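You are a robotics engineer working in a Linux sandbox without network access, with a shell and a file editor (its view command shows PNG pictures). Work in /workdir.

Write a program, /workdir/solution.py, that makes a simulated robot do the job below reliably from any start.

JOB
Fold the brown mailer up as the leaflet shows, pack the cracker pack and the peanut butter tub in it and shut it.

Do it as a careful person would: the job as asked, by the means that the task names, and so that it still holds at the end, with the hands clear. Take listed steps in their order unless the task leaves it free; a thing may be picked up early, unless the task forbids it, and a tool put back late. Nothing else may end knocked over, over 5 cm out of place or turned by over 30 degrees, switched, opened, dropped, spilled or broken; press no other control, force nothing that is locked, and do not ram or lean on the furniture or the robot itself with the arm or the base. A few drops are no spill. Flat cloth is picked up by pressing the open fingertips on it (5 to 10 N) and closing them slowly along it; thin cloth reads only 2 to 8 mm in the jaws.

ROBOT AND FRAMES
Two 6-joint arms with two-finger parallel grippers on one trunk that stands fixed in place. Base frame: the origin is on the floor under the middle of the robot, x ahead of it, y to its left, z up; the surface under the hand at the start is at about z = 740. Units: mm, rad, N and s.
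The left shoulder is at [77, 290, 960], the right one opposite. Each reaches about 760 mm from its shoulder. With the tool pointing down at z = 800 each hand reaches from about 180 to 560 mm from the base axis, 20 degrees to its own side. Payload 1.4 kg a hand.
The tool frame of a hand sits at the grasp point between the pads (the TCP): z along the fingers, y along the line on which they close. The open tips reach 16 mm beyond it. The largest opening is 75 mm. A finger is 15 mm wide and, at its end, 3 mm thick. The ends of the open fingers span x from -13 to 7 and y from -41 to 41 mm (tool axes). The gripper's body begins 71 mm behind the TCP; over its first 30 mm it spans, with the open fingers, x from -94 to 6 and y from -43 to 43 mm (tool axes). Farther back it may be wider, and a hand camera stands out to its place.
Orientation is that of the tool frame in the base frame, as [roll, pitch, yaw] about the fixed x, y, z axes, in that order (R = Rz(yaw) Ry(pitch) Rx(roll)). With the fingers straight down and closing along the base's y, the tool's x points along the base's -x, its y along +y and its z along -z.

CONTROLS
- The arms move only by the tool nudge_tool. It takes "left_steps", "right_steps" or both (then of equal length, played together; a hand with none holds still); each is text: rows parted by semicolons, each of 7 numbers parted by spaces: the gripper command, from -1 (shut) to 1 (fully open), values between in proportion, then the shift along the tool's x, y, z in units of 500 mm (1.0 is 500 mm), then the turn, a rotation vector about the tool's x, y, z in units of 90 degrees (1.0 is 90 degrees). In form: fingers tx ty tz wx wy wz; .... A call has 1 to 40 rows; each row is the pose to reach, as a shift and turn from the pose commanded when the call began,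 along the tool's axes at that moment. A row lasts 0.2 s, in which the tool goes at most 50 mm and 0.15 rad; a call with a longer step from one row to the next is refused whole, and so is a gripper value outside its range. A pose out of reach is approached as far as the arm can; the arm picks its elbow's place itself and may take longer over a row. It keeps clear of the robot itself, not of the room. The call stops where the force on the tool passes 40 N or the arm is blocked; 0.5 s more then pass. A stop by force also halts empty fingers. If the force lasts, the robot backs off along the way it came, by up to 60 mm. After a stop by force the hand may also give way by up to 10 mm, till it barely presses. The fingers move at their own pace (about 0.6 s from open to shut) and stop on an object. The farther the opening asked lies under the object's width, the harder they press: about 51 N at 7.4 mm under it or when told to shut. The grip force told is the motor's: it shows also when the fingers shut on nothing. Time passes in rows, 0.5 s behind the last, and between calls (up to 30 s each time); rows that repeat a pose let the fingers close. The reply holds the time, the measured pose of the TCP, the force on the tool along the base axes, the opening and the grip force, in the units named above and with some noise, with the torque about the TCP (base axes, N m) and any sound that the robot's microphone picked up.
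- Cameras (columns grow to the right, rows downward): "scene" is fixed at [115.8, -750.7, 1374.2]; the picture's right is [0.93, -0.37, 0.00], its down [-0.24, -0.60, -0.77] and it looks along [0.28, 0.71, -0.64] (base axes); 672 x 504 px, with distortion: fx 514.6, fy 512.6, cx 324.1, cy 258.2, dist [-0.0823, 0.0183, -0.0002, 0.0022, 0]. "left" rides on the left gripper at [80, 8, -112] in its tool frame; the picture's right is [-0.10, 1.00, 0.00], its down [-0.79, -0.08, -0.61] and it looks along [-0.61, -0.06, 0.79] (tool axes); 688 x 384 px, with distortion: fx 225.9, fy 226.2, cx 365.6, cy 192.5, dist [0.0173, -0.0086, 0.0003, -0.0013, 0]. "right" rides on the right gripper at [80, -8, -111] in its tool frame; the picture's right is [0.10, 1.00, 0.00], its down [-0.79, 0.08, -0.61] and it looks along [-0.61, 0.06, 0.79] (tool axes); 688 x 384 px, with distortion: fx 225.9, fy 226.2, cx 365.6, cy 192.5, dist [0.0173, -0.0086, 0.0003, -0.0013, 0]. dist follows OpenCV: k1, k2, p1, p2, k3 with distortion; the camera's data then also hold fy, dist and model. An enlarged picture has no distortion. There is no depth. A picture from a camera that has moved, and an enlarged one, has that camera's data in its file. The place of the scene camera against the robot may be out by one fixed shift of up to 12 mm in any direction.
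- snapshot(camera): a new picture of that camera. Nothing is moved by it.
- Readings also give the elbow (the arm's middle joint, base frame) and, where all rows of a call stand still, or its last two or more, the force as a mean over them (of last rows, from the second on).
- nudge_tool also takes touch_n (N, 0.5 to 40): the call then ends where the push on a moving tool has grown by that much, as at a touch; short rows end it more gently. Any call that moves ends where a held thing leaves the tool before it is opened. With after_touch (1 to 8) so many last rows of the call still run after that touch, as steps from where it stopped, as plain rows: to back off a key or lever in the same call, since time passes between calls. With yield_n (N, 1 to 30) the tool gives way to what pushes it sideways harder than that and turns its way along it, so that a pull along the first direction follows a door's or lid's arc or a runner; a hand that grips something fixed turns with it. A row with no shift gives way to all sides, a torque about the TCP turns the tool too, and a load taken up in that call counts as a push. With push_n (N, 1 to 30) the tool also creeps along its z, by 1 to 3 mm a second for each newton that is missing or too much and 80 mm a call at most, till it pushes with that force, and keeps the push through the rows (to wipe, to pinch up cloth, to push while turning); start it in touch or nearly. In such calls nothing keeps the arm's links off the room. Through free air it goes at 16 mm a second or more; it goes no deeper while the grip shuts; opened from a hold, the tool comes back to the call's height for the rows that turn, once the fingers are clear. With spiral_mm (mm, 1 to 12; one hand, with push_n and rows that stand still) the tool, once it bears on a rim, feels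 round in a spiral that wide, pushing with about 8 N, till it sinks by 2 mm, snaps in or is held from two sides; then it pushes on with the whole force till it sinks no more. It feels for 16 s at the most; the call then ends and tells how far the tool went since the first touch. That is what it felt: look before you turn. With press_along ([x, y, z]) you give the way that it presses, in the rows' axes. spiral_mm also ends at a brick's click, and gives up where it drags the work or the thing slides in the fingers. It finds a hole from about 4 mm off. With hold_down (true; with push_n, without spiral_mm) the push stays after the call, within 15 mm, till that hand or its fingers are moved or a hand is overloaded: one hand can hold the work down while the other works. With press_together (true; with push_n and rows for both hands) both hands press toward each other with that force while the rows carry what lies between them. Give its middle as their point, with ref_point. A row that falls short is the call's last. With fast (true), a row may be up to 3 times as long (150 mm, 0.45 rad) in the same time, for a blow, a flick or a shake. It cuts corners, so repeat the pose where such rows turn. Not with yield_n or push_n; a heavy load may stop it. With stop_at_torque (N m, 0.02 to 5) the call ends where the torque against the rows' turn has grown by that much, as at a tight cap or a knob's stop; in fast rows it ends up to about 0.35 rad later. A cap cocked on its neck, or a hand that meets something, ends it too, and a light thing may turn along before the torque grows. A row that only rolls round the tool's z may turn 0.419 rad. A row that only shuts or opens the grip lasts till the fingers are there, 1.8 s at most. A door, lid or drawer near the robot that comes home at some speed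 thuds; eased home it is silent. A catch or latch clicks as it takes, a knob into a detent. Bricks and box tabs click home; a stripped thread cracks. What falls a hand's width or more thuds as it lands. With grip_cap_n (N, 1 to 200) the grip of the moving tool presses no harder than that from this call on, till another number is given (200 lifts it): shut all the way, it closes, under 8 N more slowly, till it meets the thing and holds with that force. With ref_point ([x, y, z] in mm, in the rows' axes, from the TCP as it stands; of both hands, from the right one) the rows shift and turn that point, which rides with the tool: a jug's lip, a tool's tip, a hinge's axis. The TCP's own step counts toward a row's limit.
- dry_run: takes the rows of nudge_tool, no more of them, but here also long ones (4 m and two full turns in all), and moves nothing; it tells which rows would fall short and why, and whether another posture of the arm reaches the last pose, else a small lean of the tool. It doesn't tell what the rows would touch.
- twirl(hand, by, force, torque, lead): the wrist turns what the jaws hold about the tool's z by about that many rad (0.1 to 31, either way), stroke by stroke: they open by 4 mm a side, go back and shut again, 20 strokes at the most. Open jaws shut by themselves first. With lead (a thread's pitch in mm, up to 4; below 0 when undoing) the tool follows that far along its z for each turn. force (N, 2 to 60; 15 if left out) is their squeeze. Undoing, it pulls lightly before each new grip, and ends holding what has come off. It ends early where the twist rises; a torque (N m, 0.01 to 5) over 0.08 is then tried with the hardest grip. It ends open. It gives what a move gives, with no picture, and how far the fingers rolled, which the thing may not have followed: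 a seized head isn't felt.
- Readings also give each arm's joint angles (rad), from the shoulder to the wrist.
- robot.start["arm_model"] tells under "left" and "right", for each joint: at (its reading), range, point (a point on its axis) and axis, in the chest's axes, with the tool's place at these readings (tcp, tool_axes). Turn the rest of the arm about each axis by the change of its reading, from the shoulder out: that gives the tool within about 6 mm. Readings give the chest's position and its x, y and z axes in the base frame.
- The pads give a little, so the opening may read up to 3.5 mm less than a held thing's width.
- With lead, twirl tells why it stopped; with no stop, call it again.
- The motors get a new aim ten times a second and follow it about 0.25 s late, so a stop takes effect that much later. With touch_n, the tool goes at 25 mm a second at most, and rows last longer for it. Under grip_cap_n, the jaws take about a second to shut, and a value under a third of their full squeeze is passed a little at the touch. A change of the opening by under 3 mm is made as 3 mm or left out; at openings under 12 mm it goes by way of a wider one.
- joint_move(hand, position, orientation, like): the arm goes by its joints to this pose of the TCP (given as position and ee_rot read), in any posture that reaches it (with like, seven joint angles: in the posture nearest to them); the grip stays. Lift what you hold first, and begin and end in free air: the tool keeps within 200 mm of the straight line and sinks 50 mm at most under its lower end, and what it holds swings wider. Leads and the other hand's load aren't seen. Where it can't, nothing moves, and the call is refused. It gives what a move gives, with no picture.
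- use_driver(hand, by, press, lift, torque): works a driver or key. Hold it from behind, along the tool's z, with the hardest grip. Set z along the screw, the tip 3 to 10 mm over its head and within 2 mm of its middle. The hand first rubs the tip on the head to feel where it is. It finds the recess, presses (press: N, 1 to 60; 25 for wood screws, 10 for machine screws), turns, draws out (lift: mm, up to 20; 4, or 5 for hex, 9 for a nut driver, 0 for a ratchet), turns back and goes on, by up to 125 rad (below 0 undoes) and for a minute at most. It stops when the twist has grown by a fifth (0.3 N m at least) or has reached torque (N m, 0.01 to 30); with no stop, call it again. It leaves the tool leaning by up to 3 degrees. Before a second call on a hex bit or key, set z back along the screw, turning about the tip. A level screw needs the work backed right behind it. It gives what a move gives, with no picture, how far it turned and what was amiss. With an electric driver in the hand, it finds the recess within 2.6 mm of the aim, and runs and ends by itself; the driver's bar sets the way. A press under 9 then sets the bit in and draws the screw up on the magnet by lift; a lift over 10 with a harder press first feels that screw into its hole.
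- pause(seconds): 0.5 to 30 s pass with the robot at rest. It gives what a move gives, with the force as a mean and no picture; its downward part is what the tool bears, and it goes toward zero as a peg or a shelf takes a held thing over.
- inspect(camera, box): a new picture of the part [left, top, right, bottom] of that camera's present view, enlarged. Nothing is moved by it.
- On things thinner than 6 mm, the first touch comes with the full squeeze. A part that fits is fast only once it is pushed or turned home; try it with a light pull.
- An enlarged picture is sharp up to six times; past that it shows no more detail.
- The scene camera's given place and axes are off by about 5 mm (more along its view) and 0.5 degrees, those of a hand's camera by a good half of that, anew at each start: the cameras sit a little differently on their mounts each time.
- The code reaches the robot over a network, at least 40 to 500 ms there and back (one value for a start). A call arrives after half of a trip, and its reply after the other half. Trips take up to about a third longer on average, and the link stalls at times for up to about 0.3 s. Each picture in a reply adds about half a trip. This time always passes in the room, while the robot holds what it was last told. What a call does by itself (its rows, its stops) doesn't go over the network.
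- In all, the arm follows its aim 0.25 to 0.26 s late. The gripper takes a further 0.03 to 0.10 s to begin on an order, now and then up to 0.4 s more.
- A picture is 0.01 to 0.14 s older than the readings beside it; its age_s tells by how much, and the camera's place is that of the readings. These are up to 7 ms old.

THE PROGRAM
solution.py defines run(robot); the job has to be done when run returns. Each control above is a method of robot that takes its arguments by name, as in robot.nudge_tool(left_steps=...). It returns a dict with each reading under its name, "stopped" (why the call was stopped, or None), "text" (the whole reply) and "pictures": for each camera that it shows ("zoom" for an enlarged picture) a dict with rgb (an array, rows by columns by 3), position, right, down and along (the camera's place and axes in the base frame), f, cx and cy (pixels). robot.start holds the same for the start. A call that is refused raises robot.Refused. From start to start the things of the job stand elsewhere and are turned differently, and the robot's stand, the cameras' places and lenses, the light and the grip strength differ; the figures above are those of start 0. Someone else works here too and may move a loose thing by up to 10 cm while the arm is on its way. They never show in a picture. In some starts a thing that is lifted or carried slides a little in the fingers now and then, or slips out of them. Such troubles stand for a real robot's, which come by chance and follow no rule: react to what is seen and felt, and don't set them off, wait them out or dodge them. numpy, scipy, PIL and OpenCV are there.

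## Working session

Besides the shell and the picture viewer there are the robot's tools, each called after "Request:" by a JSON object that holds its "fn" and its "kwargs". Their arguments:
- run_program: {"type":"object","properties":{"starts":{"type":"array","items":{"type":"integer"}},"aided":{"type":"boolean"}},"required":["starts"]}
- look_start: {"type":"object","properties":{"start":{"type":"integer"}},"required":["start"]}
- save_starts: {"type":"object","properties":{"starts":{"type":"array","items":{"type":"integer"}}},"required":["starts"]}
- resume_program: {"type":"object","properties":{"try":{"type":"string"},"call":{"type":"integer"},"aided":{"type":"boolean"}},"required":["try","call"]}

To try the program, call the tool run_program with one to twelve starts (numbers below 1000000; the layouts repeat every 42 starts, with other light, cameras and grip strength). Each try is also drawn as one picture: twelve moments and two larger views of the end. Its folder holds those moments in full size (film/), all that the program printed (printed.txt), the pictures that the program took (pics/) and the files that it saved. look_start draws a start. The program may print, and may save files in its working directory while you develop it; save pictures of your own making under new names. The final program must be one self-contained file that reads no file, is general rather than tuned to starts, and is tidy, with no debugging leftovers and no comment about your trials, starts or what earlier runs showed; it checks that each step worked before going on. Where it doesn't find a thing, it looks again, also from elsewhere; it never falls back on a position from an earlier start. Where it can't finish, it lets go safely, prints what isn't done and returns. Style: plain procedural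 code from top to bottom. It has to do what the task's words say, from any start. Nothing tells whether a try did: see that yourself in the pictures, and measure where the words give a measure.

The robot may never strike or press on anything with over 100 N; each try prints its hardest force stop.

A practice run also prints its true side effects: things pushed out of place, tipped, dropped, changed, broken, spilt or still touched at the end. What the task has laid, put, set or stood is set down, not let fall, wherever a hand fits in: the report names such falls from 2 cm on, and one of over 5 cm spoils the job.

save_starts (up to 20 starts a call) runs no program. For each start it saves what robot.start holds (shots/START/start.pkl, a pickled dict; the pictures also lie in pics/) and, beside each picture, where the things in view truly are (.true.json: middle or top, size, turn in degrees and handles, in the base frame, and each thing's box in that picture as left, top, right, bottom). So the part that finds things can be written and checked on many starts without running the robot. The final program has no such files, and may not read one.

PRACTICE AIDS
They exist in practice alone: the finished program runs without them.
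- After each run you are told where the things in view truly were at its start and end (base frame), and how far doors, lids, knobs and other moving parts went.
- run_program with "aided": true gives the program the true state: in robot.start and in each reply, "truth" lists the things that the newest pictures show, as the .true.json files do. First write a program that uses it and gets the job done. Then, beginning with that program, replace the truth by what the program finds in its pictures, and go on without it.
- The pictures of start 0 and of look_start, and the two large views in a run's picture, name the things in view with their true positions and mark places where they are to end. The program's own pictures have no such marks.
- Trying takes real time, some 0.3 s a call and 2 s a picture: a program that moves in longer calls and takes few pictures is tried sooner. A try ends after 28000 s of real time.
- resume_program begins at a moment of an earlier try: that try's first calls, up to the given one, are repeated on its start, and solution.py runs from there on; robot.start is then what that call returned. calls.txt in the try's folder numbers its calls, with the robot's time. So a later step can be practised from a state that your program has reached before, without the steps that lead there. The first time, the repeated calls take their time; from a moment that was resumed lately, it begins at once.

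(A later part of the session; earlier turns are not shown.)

```bash
cd /workdir; cat src/e_look.py src/f_hands.py src/g_survey.py
```

```text
# ---------------------------------------------------------------- keeping track of the mailer

def mailer_pose(x=None):
    east, north, heading = (state['x'] if x is None else x)[BLOCK['mailer']]
    return pose((east, north, TABLE), spin([0, 0, np.radians(heading)]))


def camera_pose(view, x=None):
    x, camera = state['x'] if x is None else x, view['camera']
    if camera == 'scene':
        return view['pose'] @ untwist(x[BLOCK['scene']] * MM_DEG)
    mount = state['mount'][camera]
    return true_tool(camera, view['pose'] @ inverse(mount), x) @ mount @ untwist(x[BLOCK[camera]][24:] * MM_DEG)


def mailer_in(view, x=None):
    return inverse(camera_pose(view, x)) @ mailer_pose(x)


def arm_parts(hand):
    """Convex pieces of a whole arm, in the base frame."""
    T = tool(hand)
    points = arm_chain(hand, joints_for(hand, T))[1]
    cube = np.array([(a, b, c) for a in (-1, 1) for b in (-1, 1) for c in (-1, 1)]) * 38.0
    links = [np.vstack([a + cube, b + cube]) for a, b in zip(points[:4], points[1:5])]
    return [carry(T, part) for part in hand_parts(state['reply'][hand + '_opening'])] + links


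def open_view(picture, camera):
    """A prepared picture in which the robot's own parts are marked as hidden."""
    view = dict(prepare(picture), camera=camera)
    back = inverse(camera_pose(view))
    for hand in HANDS:
        if hand == camera:
            mount = inverse(state['mount'][hand])
            parts = [carry(mount, part) for part in hand_parts(state['reply'][hand + '_opening'])]
        else:
            parts = [carry(back, part) for part in arm_parts(hand)]
        hide(view, parts, int(view['K'][0, 0] / (32 if hand == camera else 100)))
    return view


def take_view(camera):
    return open_view(state['robot'].snapshot(camera=camera)['pictures'][camera], camera)


def expectation(view):
    """The mailer's expected pose in the camera's frame, its slopes by the estimate, and the covariance of its error."""
    x, expected = state['x'], mailer_in(view)
    slopes = np.zeros((6, len(x)))
    for k in np.r_[BLOCK[view['camera']], BLOCK['mailer']]:
        slopes[:, k] = twist(inverse(expected) @ mailer_in(view, x + 0.01 * (np.arange(len(x)) == k))) / 0.01
    noise = np.diag((np.array([0.4, 0.4, 0.4, 0.05, 0.05, 0.05]) * MM_DEG) ** 2)
    if view['camera'] != 'scene':
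        wrist = np.vstack([np.cross(np.eye(3), -inverse(expected)[:3, 3]).T, np.eye(3)])
        noise += wrist @ wrist.T * np.radians(0.2) ** 2
    return expected, slopes, slopes @ state['P'] @ slopes.T + noise


def search_poses(view, expected, spread, only):
    """The few most promising shifts and turns of the mailer within a wide spread."""
    root, random = np.linalg.cholesky(spread), state['random']
    points, shrink = random.normal(size=(3000, 6)) * 1.2, 0.3
    for blur in (7, 4, 2):
        changes = np.tile(np.eye(4), (len(points), 1, 1))
        changes[:, :3, 3], changes[:, :3, :3] = points @ root.T[:, :3], Rotation.from_rotvec(points @ root.T[:, 3:]).as_matrix()
        scores = rate_poses(view, expected, state['folds'], changes, blur, only)
        scores = scores / (abs(scores).max() + 1e-9) - 0.006 * (points ** 2).sum(1)
        if blur > 2:
            points = np.repeat(points[np.argsort(-scores)[:40]], 40, axis=0) + shrink * random.normal(size=(1600, 6))
            shrink *= 0.4
    return points[best_few(scores, points, 3, 0.6)] @ root.T


def match_view(view, only=NAMES, near=None):
    """Fits the panels named to a view, letting the folded creases give a little. near: a pose to start from."""
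    folds = state['folds']
    free = [name for name in folds if name not in state['latched']]
    expected, slopes, spread = expectation(view)
    prior = np.diag(np.r_[np.zeros(6), np.full(len(free), 3.0 ** -2)])
    prior[:6, :6] = np.linalg.inv(spread)
    blur = view['K'][0, 0] * np.sqrt(np.trace(spread[:3, :3])) / np.linalg.norm(expected[:3, 3])
    starts = [np.zeros(6) if near is None else twist(inverse(expected) @ near)]
    if near is None and blur > 4:
        starts += list(search_poses(view, expected, spread, only))
    matches = []
    for start in starts:
        found, angles, information = fit_mailer(view, expected, folds, free, prior, np.r_[start, np.zeros(len(free))], only)
        strength, weight, _ = edge_support(view, found, angles, only)
        change = twist(inverse(expected) @ found)
        surprise = change @ prior[:6, :6] @ change
        matches.append({'score': strength @ weight - 0.5 * surprise, 'support': strength @ weight / (weight.sum() + 10),
                        'surprise': surprise, 'pose': found, 'folds': angles, 'change': change, 'slopes': slopes,
                        'spread': spread, 'left_over': np.linalg.inv(information + prior)})
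    return max(matches, key=lambda match: match['score'])


def absorb(match):
    """Takes a match into the estimate."""
    gain = state['P'] @ match['slopes'].T @ np.linalg.inv(match['spread'])
    state['x'] = state['x'] + gain @ match['change']
    state['P'] = state['P'] - gain @ (match['spread'] - match['left_over'][:6, :6]) @ gain.T
    state['folds'] = match['folds']


def loosen(shift, degrees):
    """The mailer may have moved by about this much."""
    state['P'] = state['P'] + np.diag(np.r_[np.zeros(66), shift, shift, degrees] ** 2)


def forget_mailer(place, spread):
    block = BLOCK['mailer']
    state['x'][block], state['P'][block], state['P'][:, block] = place, 0, 0
    state['P'][block, block] = np.diag(np.square(spread))


def search_blank(view):
    """The best match of the flat blank anywhere in front of the robot, and the place that it started from."""
    grid = np.array([(x, y) for x in range(230, 500, 10) for y in range(-230, 231, 10)], float)
    found = []
    for heading in range(-56, 57, 7):
        forget_mailer((360, 0, heading), (1, 1, 1))
        changes = inverse(mailer_pose()) @ [pose((x, y, TABLE), mailer_pose()[:3, :3]) for x, y in grid]
        scores = rate_poses(view, mailer_in(view), {}, changes, 6)
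        found += [(scores[k], *grid[k], heading) for k in best_few(scores, grid, 3, 35)]
    found = np.array(found)
    matches = []
    for k in best_few(found[:, 0], found[:, 1:] * (1, 1, 3), 5, 40):
        forget_mailer(found[k, 1:], (18, 18, 5))
        matches.append((match_view(view), found[k, 1:]))
    return max(matches, key=lambda pair: pair[0]['score'])


def without(creases):
    return [name for name in NAMES if not any(hangs_on(name, crease) for crease in creases)]


def evidence(views, poses, folds, only):
    """How much of the pictures' edges these folds explain; rims that fall on one another count once."""
    total = 0.0
    for view, T in zip(views, poses):
        strength, weight, where = edge_support(view, T, folds, only)
        crowd = np.exp(-cdist(where, where, 'sqeuclidean') / 12.5) @ weight
        total += (strength - 0.3) @ (weight / np.maximum(crowd, 1.25))
    return total


def fit_views(views, ranges):
    """Places the mailer by its steady panels, tries each angle of the creases in ranges, then fits all together."""
    x, P, pending = state['x'], state['P'], list(ranges)
    matches = [match_view(view, without(pending)) for view in views]
    best = max(matches, key=lambda match: match['score'])
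    absorb(best)
    poses = [(match if match is best else match_view(view, without(pending)))['pose'] for view, match in zip(views, matches)]
    for name, (low, high) in ranges.items():
        pending.remove(name)
        trials = [{**state['folds'], name: angle} for angle in np.arange(low, high + 1, 3.0)]
        state['folds'] = max(trials, key=lambda folds: evidence(views, poses, folds, without(pending)))
    state.update(x=x, P=P)
    supports = []
    for view, T in zip(views, poses):
        match = match_view(view, near=T)
        absorb(match)
        supports.append(match['support'] if match['surprise'] < 40 else 0.0)
    return np.mean(supports)


def look(ranges=None, cameras=HANDS):
    """Finds the mailer anew. ranges: creases to be measured, each with the least and greatest angle it may have."""
    views = [take_view(camera) for camera in cameras]
    before, results = {key: state[key] for key in ('x', 'P', 'folds')}, []
    for shift, degrees in ((0, 0), (20, 7), (55, 18)):
        state.update(before)
        loosen(shift, degrees)
        support = fit_views(views, ranges or {})
        results.append((support - shift / 2000, {key: state[key] for key in before}))
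        if support > 0.58:
            break
    support, best = max(results, key=lambda result: result[0])
    state.update(best if support > 0.33 else before)
    return support > 0.33


# ---------------------------------------------------------------- hand poses and plain moves

ON_TABLE = pose((0, 0, TABLE))
VIEWPOINTS = ((-30, 155, 130, 35, 20, 10), (-50, 130, 170, 15, 10, 15), (-10, 190, 150, 60, 25, 10))
LID_VIEWPOINTS = ((-100, 165, 200, 100, 35, 0), (-20, 280, 190, 20, 10, 10), (10, 180, 290, 20, 10, 20))


def other(hand):
    return HANDS[1 - HANDS.index(hand)]


def polar(radius, degrees):
    return radius * np.array([np.cos(np.radians(degrees)), np.sin(np.radians(degrees))])


def fold(name):
    return state['folds'].get(name, 0.0)


def mailer_place():
    return state['x'][BLOCK['mailer']].copy()


def spot(hand, u, w, z, yaw=0.0, out=0.0, lean=0.0, frame=None):
    """The pose with the fingertips at u, w (towards the hand's own side) and z of the mailer.

    In degrees: yaw turns the fingers' heel inwards, out tips the hand to its own side, lean tips it to the robot.
    """
    s = SIDE[hand]
    R = turn('zyx', -s * yaw, -lean, -s * out) @ DOWN
    return (mailer_pose() if frame is None else frame) @ pose(np.array([u, s * w, z]) - R @ TIP, R)


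def tip_place(hand):
    """The fingertips' u, w and z."""
    return carry(inverse(mailer_pose()) @ tool(hand), TIP) * (1, SIDE[hand], 1)


def raised(T, height):
    return pose((0, 0, height)) @ T


def backed(T, distance):
    return T @ pose((0, 0, -distance))


def within_reach(hand, T):
    """T, tipped about the fingertips towards the shoulder as far as the arm needs."""
    tip = carry(T, TIP)
    axis = np.cross(tip - (60, 300 * SIDE[hand], 0), (0, 0, 1))
    tipped = {degrees: pose(tip, spin(np.radians(degrees) * axis / np.linalg.norm(axis))) @ pose(-tip) @ T for degrees in range(0, 50, 2)}
    return tipped[max(tipped, key=lambda degrees: min(joint_margin(hand, tipped[degrees]), 0.13) - degrees / 400)]


def pushing(hand, T, force):
    """The aim for pushing at T with a force given along u, w and z."""
    return pressing(hand, T, mailer_pose()[:3, :3] @ np.multiply(force, (1, SIDE[hand], 1)))


def press_down(goals, newtons):
    """Lands the fingertips gently on their places and leaves them pressing there."""
    move({hand: raised(T, 18) for hand, T in goals.items()}, step=25)
    move({hand: [T, pressing(hand, T, (0, 0, -newtons))] for hand, T in goals.items()}, step=6)


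def lift_off(hands, height):
    move({hand: [tool(hand), raised(tool(hand), 12), within_reach(hand, raised(tool(hand), height))] for hand in hands}, step=20)


def shut_on_card(hands):
    move({hand: [(aimed(hand), 0)] * 5 for hand in hands}, grip_cap_n=200)
    return all(state['reply'][hand + '_opening'] > 1.2 for hand in hands)


def let_go(hands, opening):
    """Takes the load off the arms, so that they don't spring away, and opens the hands."""
    move({hand: [tool(hand)] * 2 for hand in hands}, step=8)
    move({hand: [(aimed(hand), opening)] * 5 for hand in hands}, grip_cap_n=200)


def stand_back(hands=HANDS, viewpoint=VIEWPOINTS[0]):
    move({hand: (within_reach(hand, spot(hand, *viewpoint)), 0) for hand in hands})
    resync(hands)


def measure(ranges=None, hands=HANDS, viewpoints=VIEWPOINTS):
    """Takes the hands back and looks at the mailer, from other places too if need be."""
    loosen(4, 2)
    for viewpoint in viewpoints:
        stand_back(hands, viewpoint)
        if look(ranges, hands):
            return
    raise Failure('the mailer can no longer be made out')


# ---------------------------------------------------------------- finding and placing the blank

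STATION = 380.0


def find_blank():
    for x, y, yaw in ((330, 130, 35), (300, 200, 60), (380, 110, 15)):
        move({hand: (spot(hand, x, y, 170, yaw, frame=ON_TABLE), 0) for hand in HANDS})
        views = [take_view(camera) for camera in HANDS]
        match, place = max((search_blank(view) for view in views), key=lambda pair: pair[0]['score'])
        forget_mailer(place, (18, 18, 5))
        absorb(match)
        if min(match_view(view)['support'] for view in views) > 0.3:
            for view in views:
                absorb(match_view(view))
            state['station'] = np.clip(STATION, mailer_place()[0] - 35, mailer_place()[0] + 10)
            return
        state['x'][:60], state['P'] = np.r_[ARM_MEAN, ARM_MEAN], np.diag(np.r_[ARM_SPREAD, ARM_SPREAD, np.ones(9)] ** 2)
    raise Failure('the mailer was not found')


def survey(*viewpoints):
    """Looks at the flat blank from several poses, which also tells how far off the arms' readings are."""
    for viewpoint in viewpoints:
        frame = pose(mailer_pose()[:3, 3])
        move({hand: (within_reach(hand, spot(hand, *viewpoint, frame)), 0) for hand in HANDS})
        look()


def slide_mailer(goal):
    """Drags the blank to goal (x, y, turn) under both hands' fingertips, which turn along with it."""
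    frames = [pose((x, y, TABLE), turn('z', heading)) for x, y, heading in np.linspace(mailer_place(), goal, 6)]
    touch = {hand: np.clip(3 * SIDE[hand] * mailer_place()[2], 0, 100) for hand in HANDS}
    paths = {hand: [within_reach(hand, spot(hand, u, 145, CARD, 35, 12, 0, frame)) for frame in frames] for hand, u in touch.items()}
    move({hand: (within_reach(hand, raised(path[0], 100)), 0) for hand, path in paths.items()})
    press_down({hand: path[0] for hand, path in paths.items()}, 9)
    pulls = {hand: carry(path[-1], TIP) - carry(path[-2], TIP) for hand, path in paths.items()}
    move({hand: [pressing(hand, T, 5 * pulls[hand] / (np.linalg.norm(pulls[hand]) + 1.5) - (0, 0, 9)) for T in path[1:]]
          for hand, path in paths.items()}, step=12)
    for _ in range(2):
        misses = {hand: (carry(path[-1], TIP) - carry(tool(hand), TIP)) * (1, 1, 0) for hand, path in paths.items()}
        move({hand: pose(np.clip(miss, -15, 15)) @ aimed(hand) for hand, miss in misses.items()}, step=6)
    left, right = (carry(tool(hand), TIP)[:2] for hand in HANDS)
    heading = np.degrees(np.arctan2(right[0] - left[0], left[1] - right[1]) - np.arctan2(touch['right'] - touch['left'], 290))
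    lift_off(HANDS, 90)
    forget_mailer((*(left + right) / 2 - polar(sum(touch.values()) / 2, heading), heading), (7, 7, 4))


def off_station(tolerance):
    return (abs(mailer_place() - (state['station'], 0, 0)) > tolerance).any()


def square_blank():
    """Lays the blank straight before the robot, short of the leaflet behind it and of the table's edge."""
    for viewpoints in (((-30, 130, 70, 0, 40, 0), (20, 110, 140, 40, 0, 20)), ((20, 150, 60, 70, 10, -10),), VIEWPOINTS[:1]):
        if off_station((10, 12, 3)):
            slide_mailer((state['station'], 0, 0))
        survey(*viewpoints)


def keep_station():
    """Slides the blank back if it has strayed from where the hands can work on it."""
    for _ in range(4):
        if not off_station((18, 25, 7)):
            return
        slide_mailer((state['station'], 0, 0))
        measure()
    raise Failure('the mailer could not be laid straight')
```

```bash
cd /workdir; cat src/h_walls.py src/k_lid.py
```

```text
# ---------------------------------------------------------------- raising flat panels

def about_crease(T, name, degrees):
    """T carried round with a panel as that is turned on by so many degrees."""
    _, point, axis, _ = PANELS[name]
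    crease = mailer_pose() @ panel_poses(state['folds'])[name] @ pose((*point, CARD / 2))
    return crease @ pose(rotation=spin(np.radians(degrees) * np.r_[axis, 0.0])) @ inverse(crease) @ T


def prise(hand, astride, name, length):
    """Lifts a flat panel: one finger presses behind its crease, the other grips its edge, and the wrist turns."""
    place = inverse(mailer_pose()) @ astride
    thumb = min((TIP + (0, 39, 0), TIP - (0, 39, 0)), key=lambda p: np.linalg.norm(carry(place, p)[:2]))
    inward = astride[:3, :3] @ (thumb - TIP) / 39
    move({hand: (raised(astride, 90), 75)})
    move({hand: raised(astride, 10)}, step=25)
    settle({hand: raised(astride, 8)}, 1.0)
    lag = (carry(aimed(hand), TIP) - carry(tool(hand), TIP)) * (1, 1, 0)
    move({hand: [pose(lag) @ astride, pressing(hand, astride, (0, 0, -18), 0.35 * thumb + 0.65 * TIP)]}, step=5)
    leaning = pressing(hand, astride, 3 * inward - (0, 0, 18), (thumb + TIP) / 2)
    move({hand: [leaning] + [(leaning, length - 3.5)] * 2}, step=8, grip_cap_n=200)
    start = pose(carry(tool(hand), TIP) - carry(astride, TIP) + (0, 0, 2)) @ astride
    arc = [about_crease(start, name, angle) for angle in np.linspace(0, 50, 16)]
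    arc = arc[:8] + [T for T in arc[8:] if joint_margin(hand, T) > 0.08]
    move({hand: [(pressing(hand, T, 3 * inward - (0, 0, 19), thumb), length - 8.5) for T in arc]}, step=6, grip_cap_n=12)
    set_grip(hand, 75)
    move({hand: [tool(hand), raised(arc[-2], 22), raised(arc[6], 60), raised(astride, 100)]}, step=15)


def push_over(hand, at, crease, length, start, stiffness, newtons, dwell):
    """Takes a raised panel by its edge with the pad of one finger and folds it flat onto its neighbour.

    at(s, z, opening) is the hand's pose with that finger s out from the mailer's middle and z high;
    stiffness is the force at the edge for each degree that the crease is strained.
    """
    inward = carry(at(0, 0, 0), TIP) - carry(at(1, 0, 0), TIP)

    def pad_at(s, z, opening, force=(0, 0)):
        return pressing(hand, at(s, z, opening), force[0] * inward - (0, 0, force[1])), opening

    overlap = min(15, length * np.sin(np.radians(start)) - 6)
    path = []
    for degrees in np.r_[np.linspace(start, 90, 8), 105, 120, 135, 150, 165, 176]:
        spring = stiffness * min(degrees - start, 11 + 0.4 * degrees) * (1 if degrees <= 90 else 1.3)
        force = polar(spring, degrees - 90) + polar(np.interp(degrees, (35, 70), (3.5, 0)), degrees)
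        s, z = polar(length, degrees) + (1, -overlap) if degrees <= 90 else polar(length - 16, degrees) + (0, 3)
        path.append(pad_at(crease + s, z, np.interp(degrees, (25, 75), (75, 32)), force))
    s, z = polar(length, start) + (crease + 9, -overlap)
    move({hand: [pad_at(s, 95, 75), pad_at(s, z + 12, 75)]}, step=25)
    move({hand: at(s, z, 75)}, step=7)
    settle({hand: at(s, z, 75)})
    flat = crease - length + 16
    move({hand: path + [pad_at(flat + 4, 5, 32, (0, newtons))] * dwell
          + [pad_at(flat, 8, 32), pad_at(flat + 12, 40, 32), pad_at(crease + 8, 60, 50), pad_at(crease + 14, 100, 50)]}, step=7)


def prise_up(hand, astride, name, length, least):
    """Prises a flat panel till it stays high enough for a finger to get hold of."""
    for _ in range(5):
        keep_station()
        if fold(name) > least:
            return
        prise(hand, astride(), name, length)
        measure({name: (0, 48)})
    if fold(name) <= 11:
        raise Failure('the %s panel could not be lifted' % name)


def fold_back_ear(hand):
    """Folds a back ear right over onto its wall, from where it springs back to upright."""
    name, holder = hand + ' back ear', other(hand)
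    lean = np.interp(state['station'], (330, 410), (18, 26))

    def at(s, z, opening):
        return spot(hand, 95, *((s, z) - polar(opening / 2, -10)), 0, 10, lean)

    for attempt in range(3):
        prise_up(hand, lambda: spot(hand, 92, 135, 2.5, 0, 2.2, lean), name, 61.5, 13 + 5 * attempt)
        hold = spot(holder, 95, 40, CARD, 0, 15, lean)
        move({holder: raised(hold, 100)})
        press_down({holder: hold}, 18)
        push_over(hand, at, 105, 61.5, fold(name), 0.03, 4, 1 + 3 * attempt)
        lift_off([holder], 100)
        measure({name: (0, 111)})
        if fold(name) > 83:
            return
    raise Failure('the %s does not stay up' % name)


# ---------------------------------------------------------------- the front wall and its ears

def fold_front_wall():
    """Folds the front wall right over onto the floor, from where it springs back to upright."""
    def at(s, z, opening):
        return spot('right', opening / 2 - s, 65, z, 90, 25)

    for attempt in range(3):
        prise_up('right', lambda: spot('right', -99.5, 50, 2, 90, 8, 2.2), 'front', 68, 18.5 + 2 * attempt)
        hold = spot('left', 30, 55, CARD, 90, 25)
        move({'left': raised(hold, 110), 'right': spot('right', -100, 90, 110, 90, 20)})
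        press_down({'left': hold}, 25)
        push_over('right', at, 66.5, 68, min(fold('front'), 85), 0.085, 18, 10 + 10 * attempt)
        lift_off(['left'], 110)
        measure({'front': (9, 111), 'left front ear': (-69, 9), 'right front ear': (-69, 9)})
        if fold('front') > 86:
            state['station'] = min(state['station'], STATION)
            return
    raise Failure('the front wall does not stay up')


def on_front_wall(hand, w):
    return spot(hand, -72.5, w, 42, 90, 27, 8)


def hold_front_wall(hand):
    grasp = on_front_wall(hand, 63)
    move({hand: [(raised(grasp, 60), 40), raised(grasp, 35)]})
    move({hand: grasp}, step=15)
    set_grip(hand, 0)
    move({hand: pressing(hand, tool(hand), (0, 0, -10))}, step=8)


def ear_jaws(hand, degrees, z=38):
    """One finger behind a front ear that stands at this angle, the other in front of the wall."""
    w, u = polar(42, degrees) + (105, -72) + polar(6, degrees - 90)
    front = min(u, -86)
    return spot(hand, (u + front) / 2, w, z, 90, 27, 4), u - front


def fold_front_ear(hand):
    """Sweeps a front ear round with one finger and squeezes it against the wall, which the other hand holds."""
    name, holder = hand + ' front ear', other(hand)
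    for attempt in range(3):
        keep_station()
        start, shut = fold(name) - 22, on_front_wall(hand, 64)
        hold_front_wall(holder)
        move({hand: [ear_jaws(hand, start, 100), ear_jaws(hand, start, 75)]}, step=30)
        move({hand: [ear_jaws(hand, degrees) for degrees in np.linspace(start, 165, 12)]}, step=8)
        move({hand: [(shut, 20)] + [(shut, 0)] * (3 + 3 * attempt) + [(shut, 22)] * 2
              + [ear_jaws(hand, degrees) for degrees in (165, 150, 130, 110, 90, 70)] + [ear_jaws(hand, 70, 100)]}, step=12)
        move({holder: pressing(holder, about_crease(tool(holder), 'front', 7.5), (0, 0, -10))}, step=4)
        let_go([holder], 36)
        lift_off([holder], 60)
        measure({'front': (60, 102), name: (-60, 111)})
        if fold(name) > 83:
            return
    raise Failure('the %s does not stay in' % name)


# ---------------------------------------------------------------- the back wall

def ear_grip():
    """The u and z at which the back ears are pinched."""
    return polar(54, fold('back') + 46) + (66.5, 1.5)


def least_lean():
    """The farther out the back ears are, the more the hands have to lean to reach them."""
    return np.interp(mailer_place()[0] + ear_grip()[0], (388, 476, 515, 540), (-14, -3, 6, 14))


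def take_back_ears(hands, lean):
    u, z = ear_grip()
    grasps = {hand: spot(hand, u, 105, z, lean=lean) for hand in hands}
    move({hand: (within_reach(hand, raised(T, 60)), 36) for hand, T in grasps.items()})
    move({hand: [within_reach(hand, raised(T, 35)), T] for hand, T in grasps.items()}, step=15)
    settle(grasps)
    return shut_on_card(hands)


def leave_back_ears(hands):
    let_go(hands, 36)
    move({hand: [backed(tool(hand), 45), pose((0, 20 * SIDE[hand], 30)) @ backed(tool(hand), 60)] for hand in hands}, step=20)


def turn_back_wall(hands, degrees, goal):
    """Turns the wall by the ears that are held and, as the lid leaves the table, draws the mailer to goal.

    Pressing down keeps the floor on the table, but it opposes the turn until the grip has passed over the crease.
    """
    start, paths = mailer_place(), {hand: [] for hand in hands}
    for share in np.linspace(0, 1, 9):
        angle, (x, y, heading) = fold('back') + share * (degrees - fold('back')), start + share ** 2 * (goal - start)
        drawn = pose((x, y, TABLE), turn('z', heading)) @ inverse(mailer_pose())
        force = (0, 0, -np.interp(angle, (35, 60, 80), (2, 6, 15)) / len(hands))
        for hand in hands:
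            paths[hand].append(pressing(hand, drawn @ about_crease(tool(hand), 'back', angle - fold('back')), force))
    move(paths, step=6)
    state['folds'] = {'lid': -5.0, 'flap': 0.0, **state['folds'], 'back': degrees}
    state['x'][BLOCK['mailer']] = goal
    loosen(np.linalg.norm(goal - start) / 8, np.linalg.norm(goal - start) / 25)


def hold_back_wall():
    """Leaves the left hand holding the back wall just short of upright and the mailer down."""
    for _ in range(3):
        keep_station()
        lean = least_lean()
        if take_back_ears(HANDS, lean):
            state['station'] = STATION
            turn_back_wall(HANDS, min(62, fold('back') + 50 - lean), np.array([STATION, 0, 0]))
            leave_back_ears(['left'])
            measure({'back': (15, 75)}, ['left'])
            if fold('back') > 38 and take_back_ears(['left'], max(fold('back') - 55, least_lean())):
                break
        leave_back_ears(HANDS)
        measure({'back': (0, 45)})
    else:
        raise Failure('the back wall could not be raised')
    leave_back_ears(['right'])
    stand_back(['right'])
    for _ in range(4):
        turn_back_wall(['left'], 87.3, mailer_place())
        measure({'back': (70, 100)}, ['right'])
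        if 85.5 < fold('back') < 88.5:
            return


def make_room_in_front():
    """Too near the robot for work on the front wall: the back wall is raised first, and the mailer drawn out by it.

    The floor is held down while the wall is eased back, or the lid would swing the mailer over.
    """
    if state['station'] < STATION - 12:
        hold_back_wall()
        pause(6)
        hold = spot('right', -40, 45, CARD, 90, 20)
        move({'right': raised(hold, 110)})
        press_down({'right': hold}, 10)
        turn_back_wall(['left'], 54, mailer_place())
        leave_back_ears(['left'])
        lift_off(['right'], 110)
        measure({'back': (24, 60)})


# ---------------------------------------------------------------- the lid

WINGS = {hand: hand + ' wing' for hand in HANDS}
TRAY_STATION = np.array([370.0, 0, 0])


def measure_lid(ranges, hands=HANDS):
    measure(ranges, hands, LID_VIEWPOINTS)


def on_panel(hand, name, u, w, tipped, changes):
    """The hand astride a panel, its fingertips at u, w of the flat blank, reaching in over the far edge."""
    panel = mailer_pose() @ panel_poses({**state['folds'], **changes})[name]
    return spot(hand, 0, 0, 0, 90, tipped, frame=panel @ pose((u, SIDE[hand] * w, CARD / 2), turn('y', 90)))


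def on_wing(hand, degrees):
    return on_panel(hand, WINGS[hand], 205, 128, 48, {WINGS[hand]: degrees})


def on_flap(flap, lid):
    return on_panel('right', 'flap', 302, 48, 40, {'flap': flap, 'lid': lid})


def lid_frame(degrees):
    """At the lid's hinge: z along the lid, x out of its back."""
    return mailer_pose() @ panel_poses({**state['folds'], 'lid': degrees})['lid'] @ pose((135.5, 0, CARD / 2), turn('y', 90))


def pinch(grasps):
    move({hand: (backed(T, 70), 45) for hand, T in grasps.items()})
    move(grasps, step=15)
    settle(grasps)
    return shut_on_card(list(grasps))


def unpinch(hands):
    let_go(hands, 30)
    move({hand: backed(aimed(hand), 65) for hand in hands}, step=15)


def keep_tray():
    """Draws the tray back by a side wall if it has strayed from where the hands can work on the lid."""
    for _ in range(2):
        if (abs(mailer_place() - TRAY_STATION) < (22, 22, 5)).all() or fold('lid') > 12:
            return
        if pinch({'right': spot('right', -34, 105, 54, lean=34)}):
            grasp = inverse(mailer_pose()) @ tool('right')
            state['x'][BLOCK['mailer']] = TRAY_STATION
            move({'right': pushing('right', mailer_pose() @ grasp, (0, 0, -2))}, step=6)
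            loosen(6, 2)
        unpinch(['right'])
        measure_lid({})


def bend_wings():
    """Turns each wing far in by its edge, while the other hand steadies the lid, so that a finger gets a hold on its back."""
    for attempt in range(3):
        if min(fold(name) for name in WINGS.values()) > 56:
            return
        keep_tray()
        if pinch({hand: on_wing(hand, fold(WINGS[hand])) for hand in HANDS}):
            for hand in HANDS:
                angles = np.r_[np.linspace(fold(WINGS[hand]), 124, 9), [124] * (18 + 10 * attempt), 105, 85, 65, 46]
                move({hand: [on_wing(hand, degrees) for degrees in angles]}, step=12)
            move({hand: on_wing(hand, 62) for hand in HANDS}, step=12)
        unpinch(HANDS)
        measure_lid({'flap': (fold('flap') - 12, fold('flap') + 6), **{name: (0, 84) for name in WINGS.values()}})
    raise Failure("the lid's wings could not be bent")


def bend_flap():
    """Turns the flap far in by its edge. To spare the wrist, the lid is leant back meanwhile and the tray held down."""
    for attempt in range(3):
        if fold('flap') > 58:
            return
        keep_tray()
        start, most = (fold('flap') + 16, fold('lid') - 4), (122, -40)
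        hold = spot('left', -15, 102, 72, 90, 22, 15)
        move({'left': (raised(hold, 70), 0)})
        press_down({'left': hold}, 14)
        if pinch({'right': on_flap(*start)}):
            there = [pushing('right', on_flap(*angles), (0, 0, -4)) for angles in np.linspace(start, most, 10)]
            back = [on_flap(*angles) for angles in np.linspace(most, (62, 12), 6)]
            move({'right': there + there[-1:] * (18 + 10 * attempt) + back + [on_flap(66, 2)]}, step=12)
        unpinch(['right'])
        lift_off(['left'], 70)
        measure_lid({'lid': (-21, 21), 'flap': (0, 84)})
    raise Failure("the lid's flap could not be bent")


def wing_jaws(hand, wing, behind=1.5, inward=0.0):
    """From the side: one finger on the back of a wing, pushing inwards, the other so far behind the lid."""
    w, depth = polar(36, wing) + (97, 0) + polar(4, wing - 90)
    T = spot(hand, (behind - depth) / 2, w, 72, 90, 68, frame=lid_frame(fold('lid')))
    return pushing(hand, T, (0, -inward, 0)), behind + depth


def sweep_wings(gaps):
    """Sweeps both wings round at once, so that the pushes cancel, and squeezes each to its gap against the lid."""
    starts = {hand: min(fold(WINGS[hand]), 90) - 22 for hand in HANDS}
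    jaws = {hand: wing_jaws(hand, starts[hand], 12) for hand in HANDS}
    move({hand: [(backed(T, 70), opening), backed(T, 40)] for hand, (T, opening) in jaws.items()})
    move(jaws, step=15)
    settle({hand: T for hand, (T, _) in jaws.items()})
    move({hand: [wing_jaws(hand, start + share * (118 - start), behind, 5.5 * share ** 2)
                 for share, behind in ((0.33, 12), (0.66, 12), (0.85, 10), (1, 2))]
          + [wing_jaws(hand, degrees, inward=inward) for degrees, inward in ((135, 4.5), (150, 3))]
          + [(wing_jaws(hand, 162, inward=1)[0], gaps[hand])] * 7 for hand, start in starts.items()}, step=6)
    move({hand: [tool(hand), (tool(hand), 25)] + [wing_jaws(hand, degrees, 8) for degrees in (140, 115, 90, 70)]
          + [backed(wing_jaws(hand, 70, 8)[0], 50)] for hand in HANDS}, step=12)


def tuck_wings():
    """Bends the wings till they stand square to the lid by themselves, and so will pass inside the walls."""
    for gap in (15, 12, 9, 6):
        keep_tray()
        sweep_wings({hand: gap if fold(name) < 84 else 22 for hand, name in WINGS.items()})
        measure_lid({'lid': (-15, 15), **{name: (45, 111) for name in WINGS.values()}})
        if min(fold(name) for name in WINGS.values()) >= 84:
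            return
    raise Failure("the lid's wings do not stay in")


def on_corner(lid, flap, tipped, opening, newtons=0.0):
    """The right hand over the lid's far edge, its nearer fingertip on the back of the flap, pushing along the lid."""
    place = carry(lid_frame(lid) @ pose((0, 0, 128.5), turn('y', -flap)), (3, 0, 42))
    T = spot('right', opening / 2, 20, 0, 90, 37, frame=pose(place, mailer_pose()[:3, :3] @ turn('y', -tipped)))
    return pressing('right', T, -newtons * lid_frame(lid)[:3, 2]), opening


def on_lid(lid, tipped, opening, newtons=0.0):
    """The right hand's farther fingertip on the back of the lid."""
    frame = pose(carry(lid_frame(lid), (3, 0, 90)), mailer_pose()[:3, :3] @ turn('y', -tipped))
    return pushing('right', spot('right', -opening / 2, 20, 0, 90, 37, frame=frame), (0, 0, -newtons)), opening


def squeeze_corner():
    """Pushes the flap down against the upright lid, and closes the fingers on the wedge that the two then make."""
    lid, flap = fold('lid'), fold('flap')
    start = on_corner(lid, flap - 10, -3, 62)[0]
    move({'right': (within_reach('right', backed(start, 40)), 62)})
    move({'right': start}, step=15)
    settle({'right': start})
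    move({'right': [on_corner(lid + more, max(flap, degrees), lid + tipped, opening, newtons) for more, degrees, tipped, opening, newtons in (
        (0, 0, -5, 62, 0), (3, 90, -10, 57, 2.5), (7, 105, -13, 52, 4), (11, 120, -17, 45, 4.5), (12, 124, -17, 42, 3))]}, step=5)


def tuck_flap():
    """Lowers the squeezed corner till the flap is behind the front wall, and lets the flap go while holding the lid."""
    arc = [about_crease(tool('right'), 'lid', degrees) for degrees in np.linspace(0, 72 - fold('lid'), 9)]
    move({'right': [pushing('right', T, (0, 0, -3)) for T in arc[1:]] + [on_lid(72, 28, 55, 1.5), on_lid(73, 15, 75, 1.5)]}, step=6)


def shut_lid():
    for _ in range(4):
        keep_tray()
        squeeze_corner()
        measure_lid({'lid': (-6, 60), 'flap': (45, 147)}, ['left'])
        if fold('flap') > 112:
            tuck_flap()
            measure_lid({'lid': (24, 87), 'flap': (45, 120)}, ['left'])
            if fold('lid') > 62 and fold('flap') > 85:
                move({'right': [on_lid(degrees, 15, 75, 4) for degrees in (78, 84, 90)] + [on_lid(90, 15, 75, 10)] * 15}, step=5)
        set_grip('right', 75)
        lift_off(['right'], 80)
        measure_lid({'lid': (-6, 96), 'flap': (45, 111)})
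        if fold('lid') > 86:
            return
    raise Failure('the lid does not stay shut')
```

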